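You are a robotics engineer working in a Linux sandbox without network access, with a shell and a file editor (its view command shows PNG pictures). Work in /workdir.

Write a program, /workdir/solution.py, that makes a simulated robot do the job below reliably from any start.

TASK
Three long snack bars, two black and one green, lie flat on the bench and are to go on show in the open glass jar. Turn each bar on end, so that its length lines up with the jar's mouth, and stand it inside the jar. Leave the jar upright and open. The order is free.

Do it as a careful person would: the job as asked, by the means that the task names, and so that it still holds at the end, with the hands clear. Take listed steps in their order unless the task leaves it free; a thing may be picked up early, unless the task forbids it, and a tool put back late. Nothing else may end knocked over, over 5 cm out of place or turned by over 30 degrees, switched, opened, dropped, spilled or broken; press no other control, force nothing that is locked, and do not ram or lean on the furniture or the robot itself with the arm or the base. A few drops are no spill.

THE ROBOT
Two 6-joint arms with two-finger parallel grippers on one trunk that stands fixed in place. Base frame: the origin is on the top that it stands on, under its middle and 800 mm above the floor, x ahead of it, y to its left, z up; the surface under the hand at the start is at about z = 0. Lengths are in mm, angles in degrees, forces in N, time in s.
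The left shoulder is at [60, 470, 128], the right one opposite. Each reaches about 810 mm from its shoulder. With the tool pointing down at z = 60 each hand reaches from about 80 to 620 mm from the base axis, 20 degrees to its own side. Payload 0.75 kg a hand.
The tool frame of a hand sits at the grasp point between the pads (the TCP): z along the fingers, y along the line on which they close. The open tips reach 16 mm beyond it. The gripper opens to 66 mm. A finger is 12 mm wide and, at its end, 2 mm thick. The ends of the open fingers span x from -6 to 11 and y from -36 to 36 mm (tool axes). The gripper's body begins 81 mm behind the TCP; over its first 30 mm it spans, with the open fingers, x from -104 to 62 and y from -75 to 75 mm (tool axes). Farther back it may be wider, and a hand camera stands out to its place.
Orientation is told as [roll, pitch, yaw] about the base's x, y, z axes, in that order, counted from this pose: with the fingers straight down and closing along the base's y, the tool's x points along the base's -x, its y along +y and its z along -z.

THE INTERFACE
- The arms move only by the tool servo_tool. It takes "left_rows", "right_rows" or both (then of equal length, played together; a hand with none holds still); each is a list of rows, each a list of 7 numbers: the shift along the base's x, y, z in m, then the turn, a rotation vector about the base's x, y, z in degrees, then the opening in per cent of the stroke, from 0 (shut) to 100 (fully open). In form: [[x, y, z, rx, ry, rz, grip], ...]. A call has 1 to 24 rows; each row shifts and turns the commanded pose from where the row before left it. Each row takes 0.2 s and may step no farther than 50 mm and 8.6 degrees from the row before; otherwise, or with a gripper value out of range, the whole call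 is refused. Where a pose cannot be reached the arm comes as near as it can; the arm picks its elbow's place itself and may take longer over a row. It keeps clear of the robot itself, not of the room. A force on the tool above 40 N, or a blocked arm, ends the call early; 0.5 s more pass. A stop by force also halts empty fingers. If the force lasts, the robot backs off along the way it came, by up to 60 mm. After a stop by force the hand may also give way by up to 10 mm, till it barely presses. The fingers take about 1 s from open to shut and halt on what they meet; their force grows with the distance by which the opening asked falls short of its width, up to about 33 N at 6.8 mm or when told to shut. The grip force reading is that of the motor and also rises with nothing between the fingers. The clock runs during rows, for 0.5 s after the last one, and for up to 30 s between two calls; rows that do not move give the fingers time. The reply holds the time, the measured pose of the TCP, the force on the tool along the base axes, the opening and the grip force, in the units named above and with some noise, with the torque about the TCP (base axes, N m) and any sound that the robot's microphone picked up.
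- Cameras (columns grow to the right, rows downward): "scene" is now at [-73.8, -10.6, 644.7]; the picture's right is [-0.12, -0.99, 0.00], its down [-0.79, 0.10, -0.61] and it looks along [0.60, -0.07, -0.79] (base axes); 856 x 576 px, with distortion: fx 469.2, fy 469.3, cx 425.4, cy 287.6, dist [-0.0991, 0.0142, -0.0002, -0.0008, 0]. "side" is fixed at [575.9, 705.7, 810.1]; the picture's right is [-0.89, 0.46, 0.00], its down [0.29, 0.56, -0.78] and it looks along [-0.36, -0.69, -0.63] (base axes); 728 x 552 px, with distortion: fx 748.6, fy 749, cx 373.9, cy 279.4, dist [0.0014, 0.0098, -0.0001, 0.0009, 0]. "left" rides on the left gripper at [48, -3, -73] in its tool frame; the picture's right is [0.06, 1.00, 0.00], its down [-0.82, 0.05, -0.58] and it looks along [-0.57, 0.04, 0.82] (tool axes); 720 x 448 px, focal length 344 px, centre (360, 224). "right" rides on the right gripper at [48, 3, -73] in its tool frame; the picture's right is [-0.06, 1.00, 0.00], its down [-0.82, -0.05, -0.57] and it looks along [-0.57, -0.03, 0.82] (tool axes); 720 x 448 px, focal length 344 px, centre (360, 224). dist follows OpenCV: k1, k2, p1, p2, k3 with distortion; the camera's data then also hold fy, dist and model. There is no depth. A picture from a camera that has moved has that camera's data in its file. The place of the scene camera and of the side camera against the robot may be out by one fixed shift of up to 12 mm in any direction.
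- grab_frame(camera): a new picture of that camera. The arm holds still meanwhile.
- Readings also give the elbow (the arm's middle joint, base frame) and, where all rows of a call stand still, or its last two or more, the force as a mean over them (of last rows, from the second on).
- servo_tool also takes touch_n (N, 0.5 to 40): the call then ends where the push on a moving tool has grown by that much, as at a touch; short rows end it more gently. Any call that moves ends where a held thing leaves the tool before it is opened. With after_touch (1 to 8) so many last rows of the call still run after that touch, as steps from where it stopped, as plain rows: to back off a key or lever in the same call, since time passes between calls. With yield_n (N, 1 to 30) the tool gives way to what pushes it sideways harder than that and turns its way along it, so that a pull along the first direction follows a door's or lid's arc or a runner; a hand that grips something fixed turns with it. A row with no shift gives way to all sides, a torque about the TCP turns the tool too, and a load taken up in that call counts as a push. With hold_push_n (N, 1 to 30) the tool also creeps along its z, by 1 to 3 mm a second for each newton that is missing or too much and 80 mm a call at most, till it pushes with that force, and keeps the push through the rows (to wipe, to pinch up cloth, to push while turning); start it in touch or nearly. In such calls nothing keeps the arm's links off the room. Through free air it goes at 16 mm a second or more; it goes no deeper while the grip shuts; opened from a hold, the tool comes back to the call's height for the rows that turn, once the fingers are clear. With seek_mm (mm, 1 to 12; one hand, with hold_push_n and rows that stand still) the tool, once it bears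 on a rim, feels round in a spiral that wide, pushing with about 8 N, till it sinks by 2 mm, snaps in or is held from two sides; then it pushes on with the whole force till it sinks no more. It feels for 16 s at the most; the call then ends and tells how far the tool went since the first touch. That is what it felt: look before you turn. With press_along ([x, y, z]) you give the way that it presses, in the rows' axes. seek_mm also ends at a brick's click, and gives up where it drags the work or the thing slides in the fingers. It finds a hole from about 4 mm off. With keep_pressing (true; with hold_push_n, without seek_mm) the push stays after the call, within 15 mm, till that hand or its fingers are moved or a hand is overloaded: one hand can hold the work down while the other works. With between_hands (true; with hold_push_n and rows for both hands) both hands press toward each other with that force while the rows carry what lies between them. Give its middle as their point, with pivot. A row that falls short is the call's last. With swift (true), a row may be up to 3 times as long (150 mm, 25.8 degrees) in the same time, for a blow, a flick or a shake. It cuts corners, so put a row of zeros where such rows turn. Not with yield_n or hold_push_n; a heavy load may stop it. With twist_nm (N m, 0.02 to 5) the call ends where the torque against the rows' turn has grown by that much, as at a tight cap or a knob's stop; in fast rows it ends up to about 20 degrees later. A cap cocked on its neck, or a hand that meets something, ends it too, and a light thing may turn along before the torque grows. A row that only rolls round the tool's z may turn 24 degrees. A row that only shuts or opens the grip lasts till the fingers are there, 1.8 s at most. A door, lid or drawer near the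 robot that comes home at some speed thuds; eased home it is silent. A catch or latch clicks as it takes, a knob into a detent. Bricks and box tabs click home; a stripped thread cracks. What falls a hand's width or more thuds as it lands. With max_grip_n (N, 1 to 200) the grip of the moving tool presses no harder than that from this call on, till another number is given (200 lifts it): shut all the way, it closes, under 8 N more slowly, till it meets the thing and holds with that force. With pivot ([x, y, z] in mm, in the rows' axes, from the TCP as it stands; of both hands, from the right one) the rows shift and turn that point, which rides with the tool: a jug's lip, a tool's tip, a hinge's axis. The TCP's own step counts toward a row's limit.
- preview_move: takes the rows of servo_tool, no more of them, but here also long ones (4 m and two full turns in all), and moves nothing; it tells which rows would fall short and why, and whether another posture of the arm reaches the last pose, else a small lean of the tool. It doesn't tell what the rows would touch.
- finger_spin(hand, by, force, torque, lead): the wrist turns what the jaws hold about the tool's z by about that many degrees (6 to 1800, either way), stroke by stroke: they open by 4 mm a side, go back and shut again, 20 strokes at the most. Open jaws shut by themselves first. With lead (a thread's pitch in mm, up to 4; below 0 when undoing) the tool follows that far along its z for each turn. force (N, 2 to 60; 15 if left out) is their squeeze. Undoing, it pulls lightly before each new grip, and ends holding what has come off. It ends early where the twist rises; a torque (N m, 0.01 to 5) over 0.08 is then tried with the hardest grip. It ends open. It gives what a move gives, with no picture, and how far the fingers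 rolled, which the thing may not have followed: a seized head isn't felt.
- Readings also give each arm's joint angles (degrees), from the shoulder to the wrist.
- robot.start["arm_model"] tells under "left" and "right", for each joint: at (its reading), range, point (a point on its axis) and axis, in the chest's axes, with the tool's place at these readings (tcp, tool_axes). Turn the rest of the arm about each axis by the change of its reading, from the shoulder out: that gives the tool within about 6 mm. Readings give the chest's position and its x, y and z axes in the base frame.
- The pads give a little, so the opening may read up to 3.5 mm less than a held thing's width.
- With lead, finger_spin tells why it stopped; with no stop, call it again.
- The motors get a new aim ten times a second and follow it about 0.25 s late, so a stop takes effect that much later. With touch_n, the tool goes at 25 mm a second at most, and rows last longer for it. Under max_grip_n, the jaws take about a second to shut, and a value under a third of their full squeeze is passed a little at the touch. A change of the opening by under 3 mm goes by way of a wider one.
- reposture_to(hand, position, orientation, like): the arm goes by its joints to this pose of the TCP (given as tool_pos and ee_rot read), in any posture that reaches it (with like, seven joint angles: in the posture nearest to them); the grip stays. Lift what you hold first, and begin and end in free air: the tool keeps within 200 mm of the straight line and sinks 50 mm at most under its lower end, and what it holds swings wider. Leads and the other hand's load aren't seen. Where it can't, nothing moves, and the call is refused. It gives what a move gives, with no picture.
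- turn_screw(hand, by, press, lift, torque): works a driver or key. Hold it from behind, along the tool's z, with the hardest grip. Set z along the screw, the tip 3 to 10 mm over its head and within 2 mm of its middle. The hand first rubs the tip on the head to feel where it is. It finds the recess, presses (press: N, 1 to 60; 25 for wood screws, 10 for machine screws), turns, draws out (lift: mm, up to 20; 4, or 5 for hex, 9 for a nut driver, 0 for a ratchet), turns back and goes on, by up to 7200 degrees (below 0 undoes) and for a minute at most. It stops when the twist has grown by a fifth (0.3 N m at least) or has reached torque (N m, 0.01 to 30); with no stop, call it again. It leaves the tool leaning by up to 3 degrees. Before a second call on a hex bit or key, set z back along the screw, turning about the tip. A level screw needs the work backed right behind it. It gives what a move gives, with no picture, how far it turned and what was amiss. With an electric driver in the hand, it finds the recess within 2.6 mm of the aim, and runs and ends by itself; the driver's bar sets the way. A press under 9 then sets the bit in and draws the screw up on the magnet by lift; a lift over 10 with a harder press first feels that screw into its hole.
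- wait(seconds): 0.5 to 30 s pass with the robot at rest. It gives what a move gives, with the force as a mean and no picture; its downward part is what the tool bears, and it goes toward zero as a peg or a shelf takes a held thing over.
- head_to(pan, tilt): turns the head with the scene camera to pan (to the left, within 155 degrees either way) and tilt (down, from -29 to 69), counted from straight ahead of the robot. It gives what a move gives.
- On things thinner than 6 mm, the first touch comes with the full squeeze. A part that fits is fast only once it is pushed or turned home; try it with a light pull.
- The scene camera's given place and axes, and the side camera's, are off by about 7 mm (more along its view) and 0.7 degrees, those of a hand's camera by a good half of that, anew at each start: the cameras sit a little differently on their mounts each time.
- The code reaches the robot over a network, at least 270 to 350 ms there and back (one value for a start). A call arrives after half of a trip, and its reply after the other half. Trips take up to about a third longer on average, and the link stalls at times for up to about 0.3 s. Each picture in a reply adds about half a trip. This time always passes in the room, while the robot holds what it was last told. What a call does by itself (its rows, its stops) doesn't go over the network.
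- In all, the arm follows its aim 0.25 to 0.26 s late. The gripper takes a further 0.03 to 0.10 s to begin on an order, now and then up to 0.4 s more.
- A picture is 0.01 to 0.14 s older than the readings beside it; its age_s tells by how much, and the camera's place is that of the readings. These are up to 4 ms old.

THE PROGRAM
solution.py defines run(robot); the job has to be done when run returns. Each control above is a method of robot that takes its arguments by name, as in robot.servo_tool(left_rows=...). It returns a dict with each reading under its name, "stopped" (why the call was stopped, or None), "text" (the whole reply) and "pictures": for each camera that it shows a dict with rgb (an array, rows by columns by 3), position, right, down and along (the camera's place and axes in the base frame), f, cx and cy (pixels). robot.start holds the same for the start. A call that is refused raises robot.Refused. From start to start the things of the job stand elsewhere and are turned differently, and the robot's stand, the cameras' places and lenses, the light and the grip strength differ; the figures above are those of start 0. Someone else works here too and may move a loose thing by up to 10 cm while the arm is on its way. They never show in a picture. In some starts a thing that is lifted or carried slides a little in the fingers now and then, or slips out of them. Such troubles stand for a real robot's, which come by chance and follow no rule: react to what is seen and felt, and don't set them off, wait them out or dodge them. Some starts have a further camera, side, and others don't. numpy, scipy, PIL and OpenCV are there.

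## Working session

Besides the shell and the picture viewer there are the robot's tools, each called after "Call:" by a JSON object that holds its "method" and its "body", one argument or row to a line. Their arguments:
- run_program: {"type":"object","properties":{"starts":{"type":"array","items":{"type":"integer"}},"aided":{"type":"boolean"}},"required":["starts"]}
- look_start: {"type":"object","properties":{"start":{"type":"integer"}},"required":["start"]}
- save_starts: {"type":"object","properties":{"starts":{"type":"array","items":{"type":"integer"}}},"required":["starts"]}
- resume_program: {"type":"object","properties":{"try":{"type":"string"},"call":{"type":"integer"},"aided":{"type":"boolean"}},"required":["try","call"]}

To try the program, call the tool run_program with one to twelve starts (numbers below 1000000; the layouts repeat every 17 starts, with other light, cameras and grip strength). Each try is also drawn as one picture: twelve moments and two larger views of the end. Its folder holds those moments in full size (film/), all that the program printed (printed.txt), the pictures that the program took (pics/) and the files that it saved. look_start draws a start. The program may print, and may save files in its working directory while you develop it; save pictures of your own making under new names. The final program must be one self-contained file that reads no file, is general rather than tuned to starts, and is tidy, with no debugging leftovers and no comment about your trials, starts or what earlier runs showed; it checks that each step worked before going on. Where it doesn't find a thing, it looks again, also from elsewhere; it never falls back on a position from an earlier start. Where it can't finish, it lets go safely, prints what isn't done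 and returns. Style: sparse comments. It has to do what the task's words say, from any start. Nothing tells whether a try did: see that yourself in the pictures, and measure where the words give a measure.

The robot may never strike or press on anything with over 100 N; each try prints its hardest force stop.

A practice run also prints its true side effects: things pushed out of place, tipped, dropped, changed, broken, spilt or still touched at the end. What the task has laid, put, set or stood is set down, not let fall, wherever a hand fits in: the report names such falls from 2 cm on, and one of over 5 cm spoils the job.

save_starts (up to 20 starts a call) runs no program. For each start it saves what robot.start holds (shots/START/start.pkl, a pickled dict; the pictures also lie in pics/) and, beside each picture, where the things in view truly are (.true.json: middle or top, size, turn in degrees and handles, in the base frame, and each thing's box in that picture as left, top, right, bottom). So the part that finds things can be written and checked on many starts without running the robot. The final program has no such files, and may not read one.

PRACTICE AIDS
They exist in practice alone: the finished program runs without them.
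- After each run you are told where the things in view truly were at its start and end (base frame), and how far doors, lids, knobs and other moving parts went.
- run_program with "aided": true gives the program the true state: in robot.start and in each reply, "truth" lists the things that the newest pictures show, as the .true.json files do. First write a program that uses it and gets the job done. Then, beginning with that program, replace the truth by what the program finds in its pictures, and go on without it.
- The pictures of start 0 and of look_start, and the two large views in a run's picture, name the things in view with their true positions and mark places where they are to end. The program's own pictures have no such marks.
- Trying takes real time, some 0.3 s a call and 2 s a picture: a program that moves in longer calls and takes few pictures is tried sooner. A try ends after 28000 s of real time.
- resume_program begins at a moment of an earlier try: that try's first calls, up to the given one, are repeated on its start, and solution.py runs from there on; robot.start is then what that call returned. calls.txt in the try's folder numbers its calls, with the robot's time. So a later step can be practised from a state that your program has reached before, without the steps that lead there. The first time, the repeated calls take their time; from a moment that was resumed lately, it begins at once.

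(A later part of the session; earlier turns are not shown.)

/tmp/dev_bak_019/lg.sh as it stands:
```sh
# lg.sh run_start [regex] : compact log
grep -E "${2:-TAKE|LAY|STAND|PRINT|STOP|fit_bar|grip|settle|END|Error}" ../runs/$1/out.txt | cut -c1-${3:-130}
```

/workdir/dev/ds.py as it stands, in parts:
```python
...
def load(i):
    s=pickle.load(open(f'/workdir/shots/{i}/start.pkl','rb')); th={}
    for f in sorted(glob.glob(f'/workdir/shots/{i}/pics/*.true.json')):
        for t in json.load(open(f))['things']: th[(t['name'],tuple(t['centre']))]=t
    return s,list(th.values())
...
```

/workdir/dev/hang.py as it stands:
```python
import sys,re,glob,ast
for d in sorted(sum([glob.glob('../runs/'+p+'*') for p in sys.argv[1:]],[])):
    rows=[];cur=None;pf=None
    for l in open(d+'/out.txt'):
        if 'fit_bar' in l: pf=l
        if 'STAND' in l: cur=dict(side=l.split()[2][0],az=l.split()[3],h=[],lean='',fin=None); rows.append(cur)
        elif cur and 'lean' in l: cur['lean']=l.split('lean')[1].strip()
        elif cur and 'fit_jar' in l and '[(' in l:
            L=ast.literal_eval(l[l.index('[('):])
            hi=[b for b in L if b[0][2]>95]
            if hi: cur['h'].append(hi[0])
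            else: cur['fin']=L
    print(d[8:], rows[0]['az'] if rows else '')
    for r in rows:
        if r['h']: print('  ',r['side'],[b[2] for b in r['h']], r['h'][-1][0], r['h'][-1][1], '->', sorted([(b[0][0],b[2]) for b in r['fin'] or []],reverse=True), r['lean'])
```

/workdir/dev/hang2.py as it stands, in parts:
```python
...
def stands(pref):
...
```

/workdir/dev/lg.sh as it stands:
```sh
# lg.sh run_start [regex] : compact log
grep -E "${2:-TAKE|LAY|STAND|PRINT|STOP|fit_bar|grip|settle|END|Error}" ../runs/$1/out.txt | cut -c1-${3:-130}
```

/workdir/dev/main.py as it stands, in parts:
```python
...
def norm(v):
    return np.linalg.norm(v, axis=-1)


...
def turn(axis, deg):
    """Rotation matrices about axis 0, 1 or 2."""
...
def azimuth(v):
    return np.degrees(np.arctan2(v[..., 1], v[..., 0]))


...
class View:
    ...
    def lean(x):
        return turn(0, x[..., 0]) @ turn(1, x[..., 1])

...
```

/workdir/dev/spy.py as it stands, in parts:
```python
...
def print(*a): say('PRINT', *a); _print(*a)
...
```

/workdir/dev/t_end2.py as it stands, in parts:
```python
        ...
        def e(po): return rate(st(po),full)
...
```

Call:
{"method": "run_program", "body": {
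  "starts": [1037,1049,1045,1048,1051,1052,1053,1040,1041,1046],
  "aided": true
}}

```text
start 1037: the program ran to its end; ended at 413 s after 160 calls; force stops 0; side effects: none; picture: runs/026_start1037/film.png
truly, at the start (base frame, mm): sesame bar middle [213.0, -105.0, 10.0], turned -85.0 degrees; glass storage jar middle [394.0, -43.0, 82.0], turned 170.0 degrees; pea stick pack middle [247.0, 219.0, 10.0], turned -143.0 degrees; sesame bar middle [293.0, -361.0, 10.0], turned 106.0 degrees; purple tub lid middle [370.0, 364.0, 64.0], turned -90.0 degrees; green tub lid middle [230.0, 364.0, 64.0], turned -90.0 degrees; stock card middle [586.0, 530.0, 430.0], turned -90.0 degrees; sweet scoop middle [300.0, 499.0, 21.0], turned 2.0 degrees; ink pad middle [606.0, 375.0, 438.0], turned -90.0 degrees; tub with the purple lid middle [370.0, 364.0, 33.0], turned -90.0 degrees; tub with the green lid middle [230.0, 364.0, 33.0], turned -90.0 degrees; tongs middle [326.0, 590.0, 15.0], turned 0.0 degrees; spray bottle middle [440.0, 750.0, 135.0], turned 0.0 degrees; steel mixing bowl middle [580.0, 394.0, 40.0], turned -90.0 degrees; tub with the white lid middle [606.0, 220.0, 463.0], turned -90.0 degrees; white tub lid middle [606.0, 220.0, 494.0], turned -90.0 degrees
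truly, at the end (base frame, mm): sesame bar middle [416.0, -32.0, 66.0], turned 103.0 degrees; glass storage jar middle [389.0, -38.0, 82.0], turned 165.0 degrees; pea stick pack middle [357.0, -42.0, 67.0], turned -82.0 degrees; sesame bar middle [386.0, -27.0, 62.0], turned -84.0 degrees; stock card middle [586.0, 530.0, 430.0], turned -90.0 degrees; ink pad middle [606.0, 375.0, 438.0], turned -90.0 degrees; purple tub lid middle [370.0, 364.0, 64.0], turned -90.0 degrees; green tub lid middle [230.0, 364.0, 64.0], turned -90.0 degrees; shop scale middle [370.0, -630.0, 210.0], turned -90.0 degrees; sweet scoop middle [300.0, 499.0, 21.0], turned 2.0 degrees; tub with the purple lid middle [370.0, 364.0, 33.0], turned -90.0 degrees; tub with the green lid middle [230.0, 364.0, 33.0], turned -90.0 degrees; tongs middle [326.0, 590.0, 15.0], turned 0.0 degrees; shop scale tare button middle [226.0, -690.0, 64.0], slid to -0.0 (shut 0.0, open 2.0); tub with the white lid middle [606.0, 220.0, 463.0], turned -90.0 degrees; spray bottle middle [440.0, 750.0, 135.0], turned 0.0 degrees
truly, parts that move: shop scale tare button slides from 0 (shut) to 2 (open) mm: -0 at the start, -0 to -0 on the way, -0 at the end; top drawer slides from 0 (shut) to 695 (open) mm: 0 at the start, 0 to 0 on the way, 0 at the end; second drawer slides from 0 (shut) to 695 (open) mm: 0 at the start, 0 to 0 on the way, 0 at the end; spray bottle trigger turns from 0 (shut) to 20 (open) degrees: -0 at the start, -0 to -0 on the way, -0 at the end
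the black bar is not where it was

start 1049: the program ran to its end; ended at 326 s after 121 calls; force stops 0; side effects: none; picture: runs/026_start1049/film.png
truly, at the start (base frame, mm): sesame bar middle [187.0, -281.0, 10.0], turned -164.0 degrees; glass storage jar middle [389.0, -143.0, 82.0], turned -52.0 degrees; pea stick pack middle [291.0, 61.0, 10.0], turned 128.0 degrees; sesame bar middle [283.0, -399.0, 10.0], turned 66.0 degrees; spray bottle trigger middle [403.0, 700.0, 225.0], turned to -0.0 degrees (shut 0.0, open 20.0); tongs middle [326.0, 540.0, 15.0], turned 0.0 degrees; sweet scoop middle [300.0, 339.0, 21.0], turned 2.0 degrees; ink pad middle [606.0, 325.0, 438.0], turned -90.0 degrees; spray bottle middle [440.0, 700.0, 135.0], turned 0.0 degrees; purple tub lid middle [370.0, 204.0, 64.0], turned -90.0 degrees; green tub lid middle [230.0, 204.0, 64.0], turned -90.0 degrees; tub with the purple lid middle [370.0, 204.0, 33.0], turned -90.0 degrees; tub with the green lid middle [230.0, 204.0, 33.0], turned -90.0 degrees; top drawer middle [241.0, 498.0, -112.0], slid to 0.0 (shut 0.0, open 695.0); tub with the white lid middle [606.0, 170.0, 463.0], turned -90.0 degrees
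truly, at the end (base frame, mm): sesame bar middle [391.0, -143.0, 66.0], turned 90.0 degrees; glass storage jar middle [386.0, -144.0, 82.0], turned -54.0 degrees; pea stick pack middle [412.0, -142.0, 66.0], turned -90.0 degrees; sesame bar middle [370.0, -143.0, 65.0], turned -91.0 degrees; spray bottle trigger middle [403.0, 700.0, 225.0], turned to -0.0 degrees (shut 0.0, open 20.0); tongs middle [326.0, 540.0, 15.0], turned 0.0 degrees; sweet scoop middle [300.0, 339.0, 21.0], turned 2.0 degrees; ink pad middle [606.0, 325.0, 438.0], turned -90.0 degrees; shop scale middle [370.0, -680.0, 210.0], turned -90.0 degrees; spray bottle middle [440.0, 700.0, 135.0], turned 0.0 degrees; purple tub lid middle [370.0, 204.0, 64.0], turned -90.0 degrees; green tub lid middle [230.0, 204.0, 64.0], turned -90.0 degrees; shop scale tare button middle [226.0, -740.0, 64.0], slid to -0.0 (shut 0.0, open 2.0); tub with the purple lid middle [370.0, 204.0, 33.0], turned -90.0 degrees; tub with the green lid middle [230.0, 204.0, 33.0], turned -90.0 degrees; top drawer middle [241.0, 498.0, -112.0], slid to 0.0 (shut 0.0, open 695.0)
truly, parts that move: spray bottle trigger turns from 0 (shut) to 20 (open) degrees: -0 at the start, -0 to -0 on the way, -0 at the end; top drawer slides from 0 (shut) to 695 (open) mm: 0 at the start, 0 to 0 on the way, 0 at the end; shop scale tare button slides from 0 (shut) to 2 (open) mm: -0 at the start, -0 to -0 on the way, -0 at the end

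start 1045: the program ran to its end; ended at 527 s after 200 calls; force stops 0; side effects: none; picture: runs/026_start1045/film.png
truly, at the start (base frame, mm): sesame bar middle [148.0, -268.0, 10.0], turned -167.0 degrees; glass storage jar middle [263.0, -160.0, 82.0], turned 127.0 degrees; pea stick pack middle [245.0, 13.0, 10.0], turned 156.0 degrees; sesame bar middle [432.0, -349.0, 10.0], turned -98.0 degrees; stock card middle [586.0, 530.0, 430.0], turned -90.0 degrees; sweet scoop middle [300.0, 396.0, 21.0], turned 2.0 degrees; ink pad middle [606.0, 375.0, 438.0], turned -90.0 degrees; tongs middle [326.0, 590.0, 15.0], turned 0.0 degrees; purple tub lid middle [370.0, 261.0, 64.0], turned -90.0 degrees; green tub lid middle [230.0, 261.0, 64.0], turned -90.0 degrees; tub with the purple lid middle [370.0, 261.0, 33.0], turned -90.0 degrees; tub with the green lid middle [230.0, 261.0, 33.0], turned -90.0 degrees; spray bottle middle [440.0, 750.0, 135.0], turned 0.0 degrees; tub with the white lid middle [606.0, 220.0, 463.0], turned -90.0 degrees; white tub lid middle [606.0, 220.0, 494.0], turned -90.0 degrees; shop scale middle [370.0, -630.0, 210.0], turned -90.0 degrees
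truly, at the end (base frame, mm): sesame bar middle [273.0, -165.0, 67.0], turned 89.0 degrees; glass storage jar middle [262.0, -165.0, 82.0], turned 125.0 degrees; pea stick pack middle [252.0, -166.0, 67.0], turned -91.0 degrees; sesame bar middle [293.0, -167.0, 67.0], turned 89.0 degrees; ink pad middle [606.0, 375.0, 438.0], turned -90.0 degrees; shop scale middle [370.0, -630.0, 210.0], turned -90.0 degrees; spray bottle trigger middle [403.0, 750.0, 225.0], turned to -0.0 degrees (shut 0.0, open 20.0); sweet scoop middle [300.0, 396.0, 21.0], turned 2.0 degrees; shop scale tare button middle [226.0, -690.0, 64.0], slid to -0.0 (shut 0.0, open 2.0); purple tub lid middle [370.0, 261.0, 64.0], turned -90.0 degrees; green tub lid middle [230.0, 261.0, 64.0], turned -90.0 degrees; tongs middle [326.0, 590.0, 15.0], turned 0.0 degrees; tub with the white lid middle [606.0, 220.0, 463.0], turned -90.0 degrees; tub with the purple lid middle [370.0, 261.0, 33.0], turned -90.0 degrees; tub with the green lid middle [230.0, 261.0, 33.0], turned -90.0 degrees; white tub lid middle [606.0, 220.0, 494.0], turned -90.0 degrees
truly, parts that move: shop scale tare button slides from 0 (shut) to 2 (open) mm: -0 at the start, -0 to -0 on the way, -0 at the end; spray bottle trigger turns from 0 (shut) to 20 (open) degrees: -0 at the start, -0 to -0 on the way, -0 at the end
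the right arm does not get where it should
the right arm does not get where it should
the left arm stopped: stopped in row 6 (left hand): the held thing left the tool; the commanded pose is now the measured one

start 1048: the program ran to its end; ended at 467 s after 176 calls; force stops 0; side effects: none; picture: runs/026_start1048/film.png
truly, at the start (base frame, mm): sesame bar middle [220.0, -351.0, 10.0], turned -57.0 degrees; glass storage jar middle [308.0, -126.0, 82.0], turned 72.0 degrees; pea stick pack middle [121.0, 29.0, 10.0], turned 171.0 degrees; sesame bar middle [395.0, -422.0, 10.0], turned 65.0 degrees; purple tub lid middle [370.0, 322.0, 64.0], turned -90.0 degrees; green tub lid middle [230.0, 322.0, 64.0], turned -90.0 degrees; sweet scoop middle [300.0, 457.0, 21.0], turned 2.0 degrees; tongs middle [326.0, 540.0, 15.0], turned 0.0 degrees; tub with the purple lid middle [370.0, 322.0, 33.0], turned -90.0 degrees; tub with the green lid middle [230.0, 322.0, 33.0], turned -90.0 degrees; spray bottle middle [440.0, 700.0, 135.0], turned 0.0 degrees; steel mixing bowl middle [580.0, 352.0, 40.0], turned -90.0 degrees; tub with the white lid middle [606.0, 170.0, 463.0], turned -90.0 degrees
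truly, at the end (base frame, mm): sesame bar middle [316.0, -132.0, 67.0], turned 91.0 degrees; glass storage jar middle [305.0, -129.0, 82.0], turned 71.0 degrees; pea stick pack middle [295.0, -146.0, 67.0], turned -79.0 degrees; sesame bar middle [336.0, -131.0, 67.0], turned -89.0 degrees; spray bottle trigger middle [403.0, 700.0, 225.0], turned to -0.0 degrees (shut 0.0, open 20.0); purple tub lid middle [370.0, 322.0, 64.0], turned -90.0 degrees; green tub lid middle [230.0, 322.0, 64.0], turned -90.0 degrees; shop scale middle [370.0, -680.0, 210.0], turned -90.0 degrees; sweet scoop middle [300.0, 457.0, 21.0], turned 2.0 degrees; tongs middle [326.0, 540.0, 15.0], turned 0.0 degrees; tub with the purple lid middle [370.0, 322.0, 33.0], turned -90.0 degrees; tub with the green lid middle [230.0, 322.0, 33.0], turned -90.0 degrees; spray bottle middle [440.0, 700.0, 135.0], turned 0.0 degrees; shop scale tare button middle [226.0, -740.0, 64.0], slid to -0.0 (shut 0.0, open 2.0); steel mixing bowl middle [580.0, 352.0, 40.0], turned -90.0 degrees
truly, parts that move: shop scale tare button slides from 0 (shut) to 2 (open) mm: -0 at the start, -0 to -0 on the way, -0 at the end; spray bottle trigger turns from 0 (shut) to 20 (open) degrees: -0 at the start, -0 to -0 on the way, -0 at the end; top drawer slides from 0 (shut) to 695 (open) mm: 0 at the start, 0 to 0 on the way, 0 at the end

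start 1051: the program ran to its end; ended at 361 s after 136 calls; force stops 0; side effects: none; picture: runs/026_start1051/film.png
truly, at the start (base frame, mm): sesame bar middle [177.0, 80.0, 10.0], turned -113.0 degrees; glass storage jar middle [382.0, 220.0, 82.0], turned -16.0 degrees; pea stick pack middle [113.0, 307.0, 10.0], turned -30.0 degrees; sesame bar middle [305.0, -98.0, 10.0], turned -102.0 degrees; power key of the label printer middle [280.0, -582.0, 89.0], slid to -0.0 (shut 0.0, open 2.0); green sweets key of the label printer middle [280.0, -620.0, 89.0], slid to -0.0 (shut 0.0, open 2.0); shop scale tare button middle [226.0, -390.0, 64.0], slid to -0.0 (shut 0.0, open 2.0); lid of the label printer middle [374.0, -620.0, 92.0], turned to -0.0 degrees (shut 0.0, open 105.0); shop scale middle [370.0, -330.0, 210.0], turned -90.0 degrees; purple sweets key of the label printer middle [280.0, -658.0, 89.0], slid to -0.0 (shut 0.0, open 2.0); label roll middle [372.0, -620.0, 61.0], turned -90.0 degrees; label printer middle [323.0, -620.0, 44.0], turned -90.0 degrees; purple tub lid middle [283.0, 630.0, 64.0], turned -90.0 degrees; green tub lid middle [143.0, 630.0, 64.0], turned -90.0 degrees; shop scale plug middle [718.0, -480.0, 160.0], turned -90.0 degrees; tub with the purple lid middle [283.0, 630.0, 33.0], turned -90.0 degrees
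truly, at the end (base frame, mm): sesame bar middle [414.0, 227.0, 67.0], turned 94.0 degrees; glass storage jar middle [382.0, 225.0, 82.0], turned -13.0 degrees; pea stick pack middle [374.0, 224.0, 67.0], turned 94.0 degrees; sesame bar middle [394.0, 227.0, 67.0], turned 94.0 degrees; power key of the label printer middle [280.0, -582.0, 89.0], slid to -0.0 (shut 0.0, open 2.0); green sweets key of the label printer middle [280.0, -620.0, 89.0], slid to -0.0 (shut 0.0, open 2.0); shop scale tare button middle [226.0, -390.0, 64.0], slid to -0.0 (shut 0.0, open 2.0); lid of the label printer middle [374.0, -620.0, 92.0], turned to -0.0 degrees (shut 0.0, open 105.0); shop scale middle [370.0, -330.0, 210.0], turned -90.0 degrees; purple sweets key of the label printer middle [280.0, -658.0, 89.0], slid to -0.0 (shut 0.0, open 2.0); label roll middle [372.0, -620.0, 61.0], turned -90.0 degrees; purple tub lid middle [283.0, 630.0, 64.0], turned -90.0 degrees; label printer middle [323.0, -620.0, 44.0], turned -90.0 degrees; tub with the purple lid middle [283.0, 630.0, 33.0], turned -90.0 degrees; green tub lid middle [143.0, 630.0, 64.0], turned -90.0 degrees; tub with the green lid middle [143.0, 630.0, 33.0], turned -90.0 degrees
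truly, parts that move: power key of the label printer slides from 0 (shut) to 2 (open) mm: -0 at the start, -0 to -0 on the way, -0 at the end; green sweets key of the label printer slides from 0 (shut) to 2 (open) mm: -0 at the start, -0 to -0 on the way, -0 at the end; shop scale tare button slides from 0 (shut) to 2 (open) mm: -0 at the start, -0 to -0 on the way, -0 at the end; lid of the label printer turns from 0 (shut) to 105 (open) degrees: -0 at the start, -0 to -0 on the way, -0 at the end; purple sweets key of the label printer slides from 0 (shut) to 2 (open) mm: -0 at the start, -0 to -0 on the way, -0 at the end
the left arm stopped: stopped in row 6 (left hand): the held thing left the tool; the commanded pose is now the measured one

start 1052: the program ran to its end; ended at 312 s after 121 calls; force stops 0; side effects: none; picture: runs/026_start1052/film.png
truly, at the start (base frame, mm): sesame bar middle [168.0, -232.0, 10.0], turned 92.0 degrees; glass storage jar middle [196.0, -145.0, 82.0], turned -88.0 degrees; pea stick pack middle [304.0, 88.0, 10.0], turned -133.0 degrees; sesame bar middle [437.0, -391.0, 10.0], turned 25.0 degrees; stock card middle [586.0, 530.0, 430.0], turned -90.0 degrees; spray bottle trigger middle [403.0, 750.0, 225.0], turned to -0.0 degrees (shut 0.0, open 20.0); ink pad middle [606.0, 375.0, 438.0], turned -90.0 degrees; sweet scoop middle [300.0, 377.0, 21.0], turned 2.0 degrees; tongs middle [326.0, 590.0, 15.0], turned 0.0 degrees; purple tub lid middle [370.0, 242.0, 64.0], turned -90.0 degrees; green tub lid middle [230.0, 242.0, 64.0], turned -90.0 degrees; tub with the purple lid middle [370.0, 242.0, 33.0], turned -90.0 degrees; tub with the green lid middle [230.0, 242.0, 33.0], turned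 -90.0 degrees; spray bottle middle [440.0, 750.0, 135.0], turned 0.0 degrees; tub with the white lid middle [606.0, 220.0, 463.0], turned -90.0 degrees; white tub lid middle [606.0, 220.0, 494.0], turned -90.0 degrees
truly, at the end (base frame, mm): sesame bar middle [201.0, -157.0, 67.0], turned -97.0 degrees; glass storage jar middle [198.0, -147.0, 82.0], turned -89.0 degrees; pea stick pack middle [180.0, -162.0, 67.0], turned -97.0 degrees; sesame bar middle [221.0, -165.0, 67.0], turned -97.0 degrees; stock card middle [586.0, 530.0, 430.0], turned -90.0 degrees; ink pad middle [606.0, 375.0, 438.0], turned -90.0 degrees; shop scale middle [370.0, -630.0, 210.0], turned -90.0 degrees; spray bottle trigger middle [403.0, 750.0, 225.0], turned to -0.0 degrees (shut 0.0, open 20.0); shop scale tare button middle [226.0, -690.0, 64.0], slid to -0.0 (shut 0.0, open 2.0); sweet scoop middle [300.0, 377.0, 21.0], turned 2.0 degrees; tongs middle [326.0, 590.0, 15.0], turned 0.0 degrees; purple tub lid middle [370.0, 242.0, 64.0], turned -90.0 degrees; green tub lid middle [230.0, 242.0, 64.0], turned -90.0 degrees; tub with the white lid middle [606.0, 220.0, 463.0], turned -90.0 degrees; white tub lid middle [606.0, 220.0, 494.0], turned -90.0 degrees; tub with the purple lid middle [370.0, 242.0, 33.0], turned -90.0 degrees
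truly, parts that move: spray bottle trigger turns from 0 (shut) to 20 (open) degrees: -0 at the start, -0 to -0 on the way, -0 at the end; shop scale tare button slides from 0 (shut) to 2 (open) mm: -0 at the start, -0 to -0 on the way, -0 at the end

start 1053: the program ran to its end; ended at 920 s after 321 calls; force stops 0; side effects: none; picture: runs/026_start1053/film.png
truly, at the start (base frame, mm): sesame bar middle [163.0, 130.0, 10.0], turned -116.0 degrees; glass storage jar middle [179.0, 283.0, 82.0], turned 23.0 degrees; pea stick pack middle [242.0, 436.0, 10.0], turned 128.0 degrees; sesame bar middle [413.0, 103.0, 10.0], turned 2.0 degrees; power key of the label printer middle [280.0, -482.0, 89.0], slid to -0.0 (shut 0.0, open 2.0); green sweets key of the label printer middle [280.0, -520.0, 89.0], slid to -0.0 (shut 0.0, open 2.0); lid of the label printer middle [374.0, -520.0, 92.0], turned to -0.0 degrees (shut 0.0, open 105.0); purple sweets key of the label printer middle [280.0, -558.0, 89.0], slid to -0.0 (shut 0.0, open 2.0); label printer middle [323.0, -520.0, 44.0], turned -90.0 degrees; shop scale tare button middle [226.0, -290.0, 64.0], slid to -0.0 (shut 0.0, open 2.0); shop scale middle [370.0, -230.0, 210.0], turned -90.0 degrees; purple tub lid middle [268.0, 730.0, 64.0], turned -90.0 degrees; lid middle [550.0, 320.0, 13.0], turned -90.0 degrees; label printer cord middle [609.0, -571.0, 24.0]; tub with the purple lid middle [268.0, 730.0, 33.0], turned -90.0 degrees
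truly, at the end (base frame, mm): sesame bar middle [166.0, 282.0, 67.0], turned 98.0 degrees; glass storage jar middle [177.0, 282.0, 82.0], turned 23.0 degrees; pea stick pack middle [186.0, 285.0, 67.0], turned -82.0 degrees; sesame bar middle [205.0, 290.0, 67.0], turned 98.0 degrees; power key of the label printer middle [280.0, -482.0, 89.0], slid to -0.0 (shut 0.0, open 2.0); green sweets key of the label printer middle [280.0, -520.0, 89.0], slid to -0.0 (shut 0.0, open 2.0); lid of the label printer middle [374.0, -520.0, 92.0], turned to -0.0 degrees (shut 0.0, open 105.0); purple sweets key of the label printer middle [280.0, -558.0, 89.0], slid to -0.0 (shut 0.0, open 2.0); label printer middle [323.0, -520.0, 44.0], turned -90.0 degrees; shop scale tare button middle [226.0, -290.0, 64.0], slid to -0.0 (shut 0.0, open 2.0); shop scale middle [370.0, -230.0, 210.0], turned -90.0 degrees; purple tub lid middle [268.0, 730.0, 64.0], turned -90.0 degrees; tub with the purple lid middle [268.0, 730.0, 33.0], turned -90.0 degrees; green tub lid middle [128.0, 730.0, 64.0], turned -90.0 degrees; lid middle [550.0, 320.0, 13.0], turned -90.0 degrees; label printer cord middle [609.0, -571.0, 24.0]
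truly, parts that move: power key of the label printer slides from 0 (shut) to 2 (open) mm: -0 at the start, -0 to -0 on the way, -0 at the end; green sweets key of the label printer slides from 0 (shut) to 2 (open) mm: -0 at the start, -0 to -0 on the way, -0 at the end; lid of the label printer turns from 0 (shut) to 105 (open) degrees: -0 at the start, -0 to -0 on the way, -0 at the end; purple sweets key of the label printer slides from 0 (shut) to 2 (open) mm: -0 at the start, -0 to -0 on the way, -0 at the end; shop scale tare button slides from 0 (shut) to 2 (open) mm: -0 at the start, -0 to -0 on the way, -0 at the end; left bench cupboard door turns from 0 (shut) to 108 (open) degrees: 0 at the start, 0 to 0 on the way, 0 at the end
the left arm stopped: stopped in row 1 (left hand): the held thing left the tool; the commanded pose is now the measured one
the left arm stopped: stopped in row 7 (left hand): the held thing left the tool; the commanded pose is now the measured one
the fingers missed the black bar
the left arm stopped: stopped in row 6 (left hand): the held thing left the tool; the commanded pose is now the measured one
the left arm stopped: stopped in row 6 (left hand): the held thing left the tool; the commanded pose is now the measured one
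the black bar is not where it was
the black bar is not where it was
the black bar is not where it was
the black bar is not where it was

start 1040: the program ran to its end; ended at 405 s after 155 calls; force stops 0; side effects: none; picture: runs/026_start1040/film.png
truly, at the start (base frame, mm): sesame bar middle [126.0, -337.0, 10.0], turned 52.0 degrees; glass storage jar middle [206.0, -105.0, 82.0], turned 22.0 degrees; pea stick pack middle [313.0, 64.0, 10.0], turned -147.0 degrees; sesame bar middle [342.0, -365.0, 10.0], turned 147.0 degrees; sweet scoop middle [300.0, 411.0, 21.0], turned 2.0 degrees; ink pad middle [606.0, 375.0, 438.0], turned -90.0 degrees; green tub lid middle [230.0, 276.0, 64.0], turned -90.0 degrees; purple tub lid middle [370.0, 276.0, 64.0], turned -90.0 degrees; tongs middle [326.0, 590.0, 15.0], turned 0.0 degrees; tub with the green lid middle [230.0, 276.0, 33.0], turned -90.0 degrees; tub with the purple lid middle [370.0, 276.0, 33.0], turned -90.0 degrees; spray bottle middle [440.0, 750.0, 135.0], turned 0.0 degrees; tub with the white lid middle [606.0, 220.0, 463.0], turned -90.0 degrees; shop scale middle [370.0, -630.0, 210.0], turned -90.0 degrees; white tub lid middle [606.0, 220.0, 494.0], turned -90.0 degrees; steel mixing bowl middle [580.0, 306.0, 40.0], turned -90.0 degrees
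truly, at the end (base frame, mm): sesame bar middle [194.0, -126.0, 66.0], turned -77.0 degrees; glass storage jar middle [206.0, -106.0, 82.0], turned 20.0 degrees; pea stick pack middle [235.0, -107.0, 67.0], turned -92.0 degrees; sesame bar middle [215.0, -107.0, 67.0], turned -92.0 degrees; sweet scoop middle [300.0, 411.0, 21.0], turned 2.0 degrees; shop scale middle [370.0, -630.0, 210.0], turned -90.0 degrees; ink pad middle [606.0, 375.0, 438.0], turned -90.0 degrees; green tub lid middle [230.0, 276.0, 64.0], turned -90.0 degrees; purple tub lid middle [370.0, 276.0, 64.0], turned -90.0 degrees; tongs middle [326.0, 590.0, 15.0], turned 0.0 degrees; tub with the green lid middle [230.0, 276.0, 33.0], turned -90.0 degrees; shop scale tare button middle [226.0, -690.0, 64.0], slid to -0.0 (shut 0.0, open 2.0); tub with the purple lid middle [370.0, 276.0, 33.0], turned -90.0 degrees; spray bottle middle [440.0, 750.0, 135.0], turned 0.0 degrees; tub with the white lid middle [606.0, 220.0, 463.0], turned -90.0 degrees; white tub lid middle [606.0, 220.0, 494.0], turned -90.0 degrees
truly, parts that move: shop scale tare button slides from 0 (shut) to 2 (open) mm: -0 at the start, -0 to -0 on the way, -0 at the end; top drawer slides from 0 (shut) to 695 (open) mm: 0 at the start, 0 to 0 on the way, 0 at the end
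the black bar is not where it was

start 1041: the program ran to its end; ended at 426 s after 167 calls; force stops 0; side effects: none; picture: runs/026_start1041/film.png
truly, at the start (base frame, mm): sesame bar middle [176.0, -141.0, 10.0], turned 120.0 degrees; glass storage jar middle [320.0, -23.0, 82.0], turned -117.0 degrees; pea stick pack middle [278.0, 184.0, 10.0], turned -151.0 degrees; sesame bar middle [415.0, -388.0, 10.0], turned 76.0 degrees; purple tub lid middle [370.0, 367.0, 64.0], turned -90.0 degrees; green tub lid middle [230.0, 367.0, 64.0], turned -90.0 degrees; sweet scoop middle [300.0, 502.0, 21.0], turned 2.0 degrees; ink pad middle [606.0, 375.0, 438.0], turned -90.0 degrees; tub with the purple lid middle [370.0, 367.0, 33.0], turned -90.0 degrees; tub with the green lid middle [230.0, 367.0, 33.0], turned -90.0 degrees; tongs middle [326.0, 590.0, 15.0], turned 0.0 degrees; spray bottle middle [440.0, 750.0, 135.0], turned 0.0 degrees; steel mixing bowl middle [580.0, 397.0, 40.0], turned -90.0 degrees; tub with the white lid middle [606.0, 220.0, 463.0], turned -90.0 degrees; white tub lid middle [606.0, 220.0, 494.0], turned -90.0 degrees; lid middle [550.0, -80.0, 13.0], turned -90.0 degrees
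truly, at the end (base frame, mm): sesame bar middle [349.0, -26.0, 67.0], turned -91.0 degrees; glass storage jar middle [319.0, -25.0, 82.0], turned -117.0 degrees; pea stick pack middle [328.0, -24.0, 67.0], turned -91.0 degrees; sesame bar middle [308.0, -40.0, 69.0], turned -89.0 degrees; ink pad middle [606.0, 375.0, 438.0], turned -90.0 degrees; purple tub lid middle [370.0, 367.0, 64.0], turned -90.0 degrees; shop scale middle [370.0, -630.0, 210.0], turned -90.0 degrees; green tub lid middle [230.0, 367.0, 64.0], turned -90.0 degrees; sweet scoop middle [300.0, 502.0, 21.0], turned 2.0 degrees; tub with the purple lid middle [370.0, 367.0, 33.0], turned -90.0 degrees; tub with the green lid middle [230.0, 367.0, 33.0], turned -90.0 degrees; shop scale tare button middle [226.0, -690.0, 64.0], slid to -0.0 (shut 0.0, open 2.0); tongs middle [326.0, 590.0, 15.0], turned 0.0 degrees; tub with the white lid middle [606.0, 220.0, 463.0], turned -90.0 degrees; white tub lid middle [606.0, 220.0, 494.0], turned -90.0 degrees; spray bottle middle [440.0, 750.0, 135.0], turned 0.0 degrees
truly, parts that move: shop scale tare button slides from 0 (shut) to 2 (open) mm: -0 at the start, -0 to -0 on the way, -0 at the end; top drawer slides from 0 (shut) to 695 (open) mm: 0 at the start, 0 to 0 on the way, 0 at the end; spray bottle trigger turns from 0 (shut) to 20 (open) degrees: -0 at the start, -0 to -0 on the way, -0 at the end; second drawer slides from 0 (shut) to 695 (open) mm: 0 at the start, 0 to 0 on the way, 0 at the end
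the black bar is not where it was

start 1046: the program ran to its end; ended at 334 s after 126 calls; force stops 0; side effects: none; picture: runs/026_start1046/film.png
truly, at the start (base frame, mm): sesame bar middle [187.0, -222.0, 10.0], turned 98.0 degrees; glass storage jar middle [213.0, -105.0, 82.0], turned 18.0 degrees; pea stick pack middle [394.0, 85.0, 10.0], turned 109.0 degrees; sesame bar middle [390.0, -298.0, 10.0], turned -86.0 degrees; ink pad middle [606.0, 425.0, 438.0], turned -90.0 degrees; sweet scoop middle [300.0, 413.0, 21.0], turned 2.0 degrees; stock card middle [586.0, 580.0, 430.0], turned -90.0 degrees; purple tub lid middle [370.0, 278.0, 64.0], turned -90.0 degrees; green tub lid middle [230.0, 278.0, 64.0], turned -90.0 degrees; tongs middle [326.0, 640.0, 15.0], turned 0.0 degrees; spray bottle trigger middle [404.0, 800.0, 225.0], turned to -0.0 degrees (shut 0.0, open 20.0); tub with the purple lid middle [370.0, 278.0, 33.0], turned -90.0 degrees; tub with the green lid middle [230.0, 278.0, 33.0], turned -90.0 degrees; tub with the white lid middle [606.0, 270.0, 463.0], turned -90.0 degrees; white tub lid middle [606.0, 270.0, 494.0], turned -90.0 degrees; shop scale middle [370.0, -580.0, 210.0], turned -90.0 degrees
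truly, at the end (base frame, mm): sesame bar middle [219.0, -114.0, 67.0], turned -97.0 degrees; glass storage jar middle [213.0, -106.0, 82.0], turned 18.0 degrees; pea stick pack middle [199.0, -109.0, 67.0], turned -97.0 degrees; sesame bar middle [240.0, -114.0, 67.0], turned 83.0 degrees; ink pad middle [606.0, 425.0, 438.0], turned -90.0 degrees; shop scale middle [370.0, -580.0, 210.0], turned -90.0 degrees; stock card middle [586.0, 580.0, 430.0], turned -90.0 degrees; shop scale tare button middle [226.0, -640.0, 64.0], slid to -0.0 (shut 0.0, open 2.0); sweet scoop middle [300.0, 413.0, 21.0], turned 2.0 degrees; purple tub lid middle [370.0, 278.0, 64.0], turned -90.0 degrees; green tub lid middle [230.0, 278.0, 64.0], turned -90.0 degrees; tub with the white lid middle [606.0, 270.0, 463.0], turned -90.0 degrees; spray bottle trigger middle [404.0, 800.0, 225.0], turned to -0.0 degrees (shut 0.0, open 20.0); white tub lid middle [606.0, 270.0, 494.0], turned -90.0 degrees; tongs middle [326.0, 640.0, 15.0], turned 0.0 degrees; tub with the purple lid middle [370.0, 278.0, 33.0], turned -90.0 degrees
truly, parts that move: spray bottle trigger turns from 0 (shut) to 20 (open) degrees: -0 at the start, -0 to -0 on the way, -0 at the end; shop scale tare button slides from 0 (shut) to 2 (open) mm: -0 at the start, -0 to -0 on the way, -0 at the end; power key of the label printer slides from 0 (shut) to 2 (open) mm: -0 at the start, -0 to -0 on the way, -0 at the end
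```

```bash
cd /workdir/dev; python hang.py 026 | cut -c1-90 | sed 's/ \[[^]]*\] 0\.[0-9]*$//'; sh lg.sh 026_start1053 "TAKE|LAY|STAND|PRINT|fit_bar|grip|truth" 150 | sed 's/the left arm stopped: stopped in//; s/the commanded.*//'
```

```text
026_start1037 0.0
   r [87, 90, 87, 84] [10, 3, 116] 10 -> [(26, 76)]
   r [88, 90, 89, 84] [-3, 3, 122] 4 -> [(26, 76), (-7, 61)] 
   r [86, 88, 91, 86] [-24, 0, 127] 4 -> [(27, 76), (-3, 65), (-32, 86)] 
026_start1040 0.0
   r [85, 89, 87, 84] [16, 1, 121] -2 -> [(29, 80)]
   r [85, 91, 90, 85] [-1, -1, 126] -4 -> [(29, 80), (9, 80)] 
   r [85, 91, 90, 85] [-20, 1, 130] -5 -> [(29, 80), (9, 80), (-12, 78)] 
026_start1041 0.0
   r [83, 89, 87, 84] [20, 3, 124] -3 -> [(31, 81)]
   r [85, 90, 88, 84] [-2, 2, 129] 0 -> [(30, 81), (9, 80)] 
   r [84, 90, 89, 84] [-21, 1, 135] -1 -> [(30, 81), (9, 80), (-11, 80)] 
026_start1045 0.0
   r [80, 90, 87, 84] [21, -2, 124] -1 -> [(31, 82)]
   r [86, 91, 91, 84] [3, -2, 125] 0 -> [(31, 84), (11, 84)] 
   r [81, 88, 87, 82] [-19, -1, 130] -2 -> [(31, 84), (11, 84), (-10, 83)] 
026_start1046 0.0
   r [83, 90, 87, 84] [18, -3, 122] 1 -> [(27, 80)]
   r [85, 90, 90, 84] [-1, 0, 128] -4 -> [(27, 80), (6, 80)] 
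   r [86, 88, 87, 80] [-25, -1, 129] -1 -> [(27, 80), (6, 80), (-14, 80)] 
026_start1048 0.0
   r [87, 91, 88, 85] [17, -1, 125] 0 -> [(31, 84)]
   r [85, 90, 89, 84] [-1, -3, 129] 5 -> [(31, 84), (11, 84)] 
   r [88, 90, 89, 84] [-23, -2, 131] 1 -> [(31, 84), (11, 83), (-10, 81)] 
026_start1049 0.0
   r [84, 87, 83, 80] [14, 3, 122] 0 -> [(27, 76)]
   r [84, 88, 88, 82] [-2, 3, 131] 6 -> [(26, 76), (5, 75)] 
   r [84, 89, 88, 83] [-21, 2, 131] -1 -> [(26, 76), (5, 75), (-16, 74)] 
026_start1051 0.0
   l [88, 94, 90, 86] [20, 2, 118] 2 -> [(32, 83)]
   l [82, 91, 90, 84] [-1, 2, 129] 3 -> [(32, 83), (12, 83)] 
   l [93, 97, 96, 87] [-16, 1, 129] 1 -> [(32, 83), (12, 83), (-8, 83)] 
026_start1052 0.0
   r [91, 88, 87, 83] [13, 0, 116] -4 -> [(24, 85)]
   r [89, 88, 87, 82] [-5, 1, 122] 2 -> [(23, 85), (3, 84)] 
   r [93, 88, 87, 81] [-27, 0, 134] 3 -> [(23, 85), (3, 84), (-18, 84)] 
026_start1053 270.0
   l [91, 92, 90, 86] [16, 1, 113] 1 -> [(29, 82)]
   l [88, 88, 89, 95] [-4, 3, 127] 2 -> [(29, 82), (9, 98)] 
   l [87, 88, 89, 95] [-21, 3, 134] -4 -> [(29, 82), (9, 98), (-11, 98)] 
[2]   truth [('ses', [163, 130, 10], 154, 0), ('gla', [179, 283, 82], 113, 0), ('pea', [242, 436, 10], 38, 0), ('ses', [413, 103, 10], 92, 0)] 
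[2] TAKE left black [164. 128.] -26
[6]   fit_bar [-11.5  15.8 -12.2] [4.9 7.  3.5] 0.83 
[8]   fit_bar [ 3.  -3.4  6.5] [-1.5 -5.  -1.1] 0.86 
[10]   grip 0 33.2 [117.6 160.8   1.5] [2.8, 8.2, 2.3]
[11] STAND left 270.0
[12] PRINT  row 1 (left hand): the held thing left the tool; 
[15]   truth [('ses', [102, 160, 15], 9, 122), ('gla', [179, 283, 82], 113, 0), ('pea', [242, 436, 10], 38, 0), ('ses', [413, 103, 10], 92, 0)] 
[15] TAKE left green [243. 438.] -141
[19]   fit_bar [-0.8 12.6  0.4] [4.8 2.4 2.2] 0.68 
[22]   fit_bar [ 0.6 -3.3  0.9] [-0.9 -2.5  0. ] 0.65 
[25]   grip 0 33.0 [287.7 463.6   8.4] [-0.7, 0.2, 3.9]
[26] STAND left 250.0
[27] PRINT  row 7 (left hand): the held thing left the tool; 
[29]   truth [('ses', [102, 160, 15], 9, 122), ('gla', [179, 283, 82], 113, 0), ('pea', [299, 466, 10], 11, 180), ('ses', [413, 103, 10], 92, 0)] 
[29] TAKE left black [413. 102.] 90 0 -5 66.0
[34]   fit_bar [-2.9  5.9 -3.6] [0.7 1.  2.2] 0.77 
[42]   grip 0 0.1 [407.7  98.1   3. ] [-5.1, 5.3, -0.5]
[44] PRINT the fingers missed the black bar
[47]   truth [('ses', [102, 160, 15], 9, 122), ('gla', [179, 283, 82], 113, 0), ('pea', [299, 466, 10], 11, 180), ('ses', [464, 146, 10], 93, 0)] 
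[47] TAKE left black [465. 144.] 90 0 -5 66.0
[51]   fit_bar [-0.2  6.5 -2.8] [1.8 2.2 2.8] 0.92 
[59]   grip 0 31.7 [459.6 142.3   7.3] [-1.5, -0.2, 5.6]
[60] PRINT  row 6 (left hand): the held thing left the tool; 
[63]   truth [('ses', [102, 160, 15], 9, 122), ('gla', [179, 283, 82], 113, 0), ('pea', [299, 466, 10], 11, 180), ('ses', [451, 150, 10], 83, 0)] 
[63] TAKE left black [452. 149.] -99 0 -5 66.0
[67]   fit_bar [ 3.6 -5.8 -2.1] [-1.  -3.5  2. ] 0.89 
[75]   grip 0 30.6 [446.3 146.2   8.8] [1.9, -1.3, 5.1]
[76] LAY [410. 160.  10.] -150
[83]   grip 46 45.3 [410.5 159.5  14.9] [-8.9, 9.2, -1.4]
[93]   truth [('ses', [102, 160, 15], 9, 122), ('gla', [179, 283, 82], 113, 0), ('pea', [299, 466, 10], 11, 180), ('ses', [420, 160, 10], 30, 0)] 
[93] TAKE left black [423. 160.] 30
[97]   fit_bar [ -6.3  15.5 -14.4] [4.9 6.4 3.6] 0.84 
[99]   fit_bar [ 1.5 -3.7  6.6] [-2.2 -4.2 -1.2] 0.93 
[102]   grip 0 32.9 [372.9 140.6  -0.9] [-1.6, 6.4, 3.4]
[103] STAND left 10.0
[117]   grip 39.0 34.9 [203.  291.5 122.6] [-1.7, 2.4, 9.4]
[124]   truth [('ses', [102, 160, 15], 9, 122), ('gla', [177, 283, 82], 114, 0), ('pea', [299, 466, 10], 11, 180), ('ses', [205, 292, 67], 10, 82)] [(
[124] TAKE left green [301. 469.] 11 0 -5 66.0
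[128]   fit_bar [ -2.1 -11.   -0.5] [-4.4  0.   1.1] 0.91 
[133]   grip 0 33.0 [298.7 457.4   2.8] [-9.1, -1.0, 0.6]
[134] LAY [370. 320.  10.] 75
[143]   truth [('ses', [102, 160, 15], 9, 122), ('gla', [177, 283, 82], 114, 0), ('pea', [373, 323, 10], 74, 180), ('ses', [205, 292, 67], 10, 82)] [(
[143] TAKE left green [375. 323.] 74
[147]   fit_bar [ -2.1  16.1 -11.9] [2.8 5.2 3.3] 0.81 
[151]   fit_bar [ 2.8 -2.2  5.5] [-1.3 -4.  -0.6] 0.74 
[154]   grip 0 33.2 [350.4 281.6   1. ] [2.1, -3.0, 3.7]
[155] PRINT  row 6 (left hand): the held thing left the tool; 
[158]   truth [('ses', [102, 160, 15], 9, 122), ('gla', [177, 283, 82], 114, 0), ('pea', [369, 324, 10], 74, 180), ('ses', [205, 292, 67], 10, 82)] [(
[158] TAKE left green [371. 325.] -106
[162]   fit_bar [-0.4 10.9  8.4] [ 3.8 -2.2  1.7] 1.04 
[164]   fit_bar [-1.4 -2.   0.7] [-0.4 -2.3  0.4] 0.87 
[166]   grip 0 33.2 [389.2 370.8  10. ] [-3.7, -0.7, 3.3]
[167] STAND left 10.0
[183]   grip 39.0 39.4 [184.  288.  132.4] [0.0, 3.2, 10.0]
[190]   truth [('ses', [102, 160, 15], 9, 122), ('gla', [177, 282, 82], 113, 0), ('pea', [186, 285, 67], 8, 98), ('ses', [205, 290, 67], 8, 82)] [([9,
[190] TAKE left black [103. 159.] 18 0 -5 66.0
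[194]   fit_bar [-10.6  12.7 -27.4] [-7.9 -5.1 -8.4] 0.39 
[194]   fit_bar [-10.9   6.4  -8.1] [ 0.   0.  -8.5] 0.54 EDGE
[199]   grip 0 25.9 [ 90.5 162.3   1.3] [1.2, -3.2, 2.1]
[200] LAY [170.  80.  10.] 30
[205]   grip 46 45.9 [171.4  81.2   2.3] [0.1, 2.0, -1.1]
[214]   truth [('ses', [177, 91, 15], 29, 122), ('gla', [177, 282, 82], 113, 0), ('pea', [186, 285, 67], 8, 98), ('ses', [205, 290, 67], 8, 82)] [([9,
[214] TAKE left black [179.  90.] -144
[218]   fit_bar [43.9 26.6  2.9] [7.  9.1 8. ] 0.76 
[218] PRINT the black bar is not where it was
[221]   truth [('ses', [177, 91, 15], 29, 122), ('gla', [177, 282, 82], 113, 0), ('pea', [186, 285, 67], 8, 98), ('ses', [205, 290, 67], 8, 82)] [([9,
[221] TAKE left black [179.  90.] -144
[225]   fit_bar [40.8 26.6  4.3] [1.9 9.1 9.7] 0.72 
[225] PRINT the black bar is not where it was
[228]   truth [('ses', [177, 91, 15], 29, 122), ('gla', [177, 282, 82], 113, 0), ('pea', [186, 285, 67], 8, 98), ('ses', [205, 290, 67], 8, 82)] [([9,
[228] TAKE left black [179.  90.] 36 0 -5 66.0
[232]   fit_bar [ -9.1  13.4 -11.2] [-7.3  9.3 -5.1] 0.38 
[232]   fit_bar [-8.9  7.9 -9.6] [ 0.   0.  -6.5] 0.62 EDGE
[237]   grip 0 26.1 [168.   92.6   1.5] [-0.6, -1.3, 0.1]
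[238] LAY [210.  80.  10.] 45
[243]   grip 46 46.0 [207.4  82.5   3. ] [-3.6, 6.8, -1.3]
[252]   truth [('ses', [206, 90, 15], 43, 122), ('gla', [177, 282, 82], 113, 0), ('pea', [186, 285, 67], 8, 98), ('ses', [205, 290, 67], 8, 82)] [([9,
[252] TAKE left black [208.  89.] -133
[256]   fit_bar [38.  24.   3.7] [-2.7  8.6 12. ] 0.67 
[256] PRINT the black bar is not where it was
[259]   truth [('ses', [206, 90, 15], 43, 122), ('gla', [177, 282, 82], 113, 0), ('pea', [186, 285, 67], 8, 98), ('ses', [205, 290, 67], 8, 82)] [([9,
[259] TAKE left black [208.  89.] -133
[263]   fit_bar [40.5 16.6 15.3] [-7.5  4.2  3.3] 0.81 
[263] PRINT the black bar is not where it was
[266]   truth [('ses', [206, 90, 15], 43, 122), ('gla', [177, 282, 82], 113, 0), ('pea', [186, 285, 67], 8, 98), ('ses', [205, 290, 67], 8, 82)] [([9,
[266] TAKE left black [208.  89.] 47 0 -5 66.0
[270]   fit_bar [ -8.9  -0.2 -22.7] [ 7.6 -2.2 -4.2] 0.36 
[270]   fit_bar [-8.5  8.7 -9. ] [ 0.   0.  -3.7] 0.61 EDGE
[275]   grip 0 26.1 [195.5  92.1   1.3] [1.1, -1.9, 1.1]
[276] LAY [250.  80.  10.] 45
[281]   grip 46 45.6 [251.5  80.4   1.6] [-0.5, 1.3, 0.5]
[292]   truth [('ses', [248, 92, 10], 43, 180), ('gla', [177, 282, 82], 113, 0), ('pea', [186, 285, 67], 8, 98), ('ses', [205, 290, 67], 8, 82)] [([9,
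[292] TAKE left black [248.  90.] -137
[297]   fit_bar [-1.3 10.3  9.1] [-1.7 -0.8  2.3] 0.85 
[299]   fit_bar [ 1.4 -2.2 -0.2] [ 0.8 -3.  -0.5] 0.85 
[301]   grip 0 33.2 [287.2 118.2  12.3] [-2.7, 3.0, 4.0]
[302] STAND left 10.0
[314]   grip 39.0 39.3 [163.2 284.3 143. ] [-0.6, 1.5, -1.5]
[321]   truth [('ses', [166, 282, 67], 8, 98), ('gla', [177, 282, 82], 113, 0), ('pea', [186, 285, 67], 8, 98), ('ses', [205, 290, 67], 8, 82)] [([-11
```

```bash
cd /workdir/dev; cat > t_drift.py <<'E'
from main import *
from hang2 import stands
import pickle
np.set_printoptions(precision=2,suppress=True,linewidth=200)
X={2:[],3:[]}; cache={}
for s in stands(['02[0146]']):
    if s['d'] not in cache: cache={s['d']:pickle.load(open(s['d']+'/log.pkl','rb'))}
    C,L=cache[s['d']]
    E=[[e for e in L if e[0]=='jar' and e[1]==n][0] for n,b in s['h']]
    A=E[1][5]; Z=turn(2,azimuth(A[:,0])); lean=A@Z.T
    for k in (2,3):
        move=E[k][2]-E[k-1][2]; off=(E[k][6][0]-E[k-1][6][0])@Z
        X[k].append((*off,*((move-lean@move)@Z),*(move@Z)))
for k in X:
    M=np.array(X[k]); M=M[norm(M[:,:3])<12]
    for i in range(3):
        D=np.c_[M[:,3+i],np.ones(len(M))]; w=np.linalg.lstsq(D,M[:,i],rcond=None)[0]
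        print(k,'xyz'[i],len(M),'sd %.1f'%M[:,i].std(),'sd pred %.1f'%M[:,3+i].std(),w,'res %.1f'%(M[:,i]-D@w).std())
a,b=np.array(X[2]),np.array(X[3]); ok=(norm(a[:,:3])<12)&(norm(b[:,:3])<12)
print([np.polyfit(a[ok,i],b[ok,i],1) for i in range(3)])
E
python t_drift.py; sh lg.sh 026_start1037 "fit_jar|lean|droop" 60 | head -14
```

```text
2 x 68 sd 2.4 sd pred 3.3 [0.59 0.6 ] res 1.4
2 y 68 sd 3.4 sd pred 2.9 [ 0.54 -0.67] res 3.0
2 z 68 sd 1.7 sd pred 0.5 [-0.12 -0.54] res 1.7
3 x 68 sd 2.2 sd pred 2.2 [0.88 0.34] res 1.1
3 y 68 sd 1.7 sd pred 2.0 [ 0.39 -0.4 ] res 1.5
3 z 68 sd 1.8 sd pred 0.8 [ 1.09 -0.06] res 1.7
[array([ 0.74, -0.17]), array([ 0.36, -0.22]), array([-0.2 , -0.53])]
[28]   fit_jar [-5.6  6.2 -8.3] 0.51 [([-69, -4, 271], 7, 87
[28]   lean [4.2 2.7 0.1] 0.53
[28]   droop 3.7
[33]   fit_jar [2.3 4.2 3.2] 0.64 [([-2, -5, 253], 8, 90)]
[36]   fit_jar [ 1.5 -7.2 -6.3] 0.57 [([6, 8, 168], 8, 87)]
[38]   fit_jar [-1.9 -2.1 -6.3] 0.37 [([10, 3, 116], 10, 84)
[45]   fit_jar [-2.6  6.7 11.4] 0.46 [([26, 9, 66], 19, 76)]
[83]   fit_jar [-13.7   7.   -8.3] 0.47 [([26, 9, 66], 19, 7
[83]   droop 2.8
[85]   fit_jar [1.5 0.6 3. ] 0.6 [([26, 9, 66], 19, 76), ([-
[87]   fit_jar [ 3.4 -6.7 -0.4] 0.65 [([26, 9, 66], 19, 76),
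[92]   fit_jar [ 4.3 -3.6  2.7] 0.69 [([26, 9, 66], 19, 76),
[99]   fit_jar [-9.3  9.2 -1.1] 0.49 [([26, 9, 66], 18, 76),
[137]   fit_jar [-5.7  4.9 -8. ] 0.37 [([26, 9, 66], 18, 76)
```

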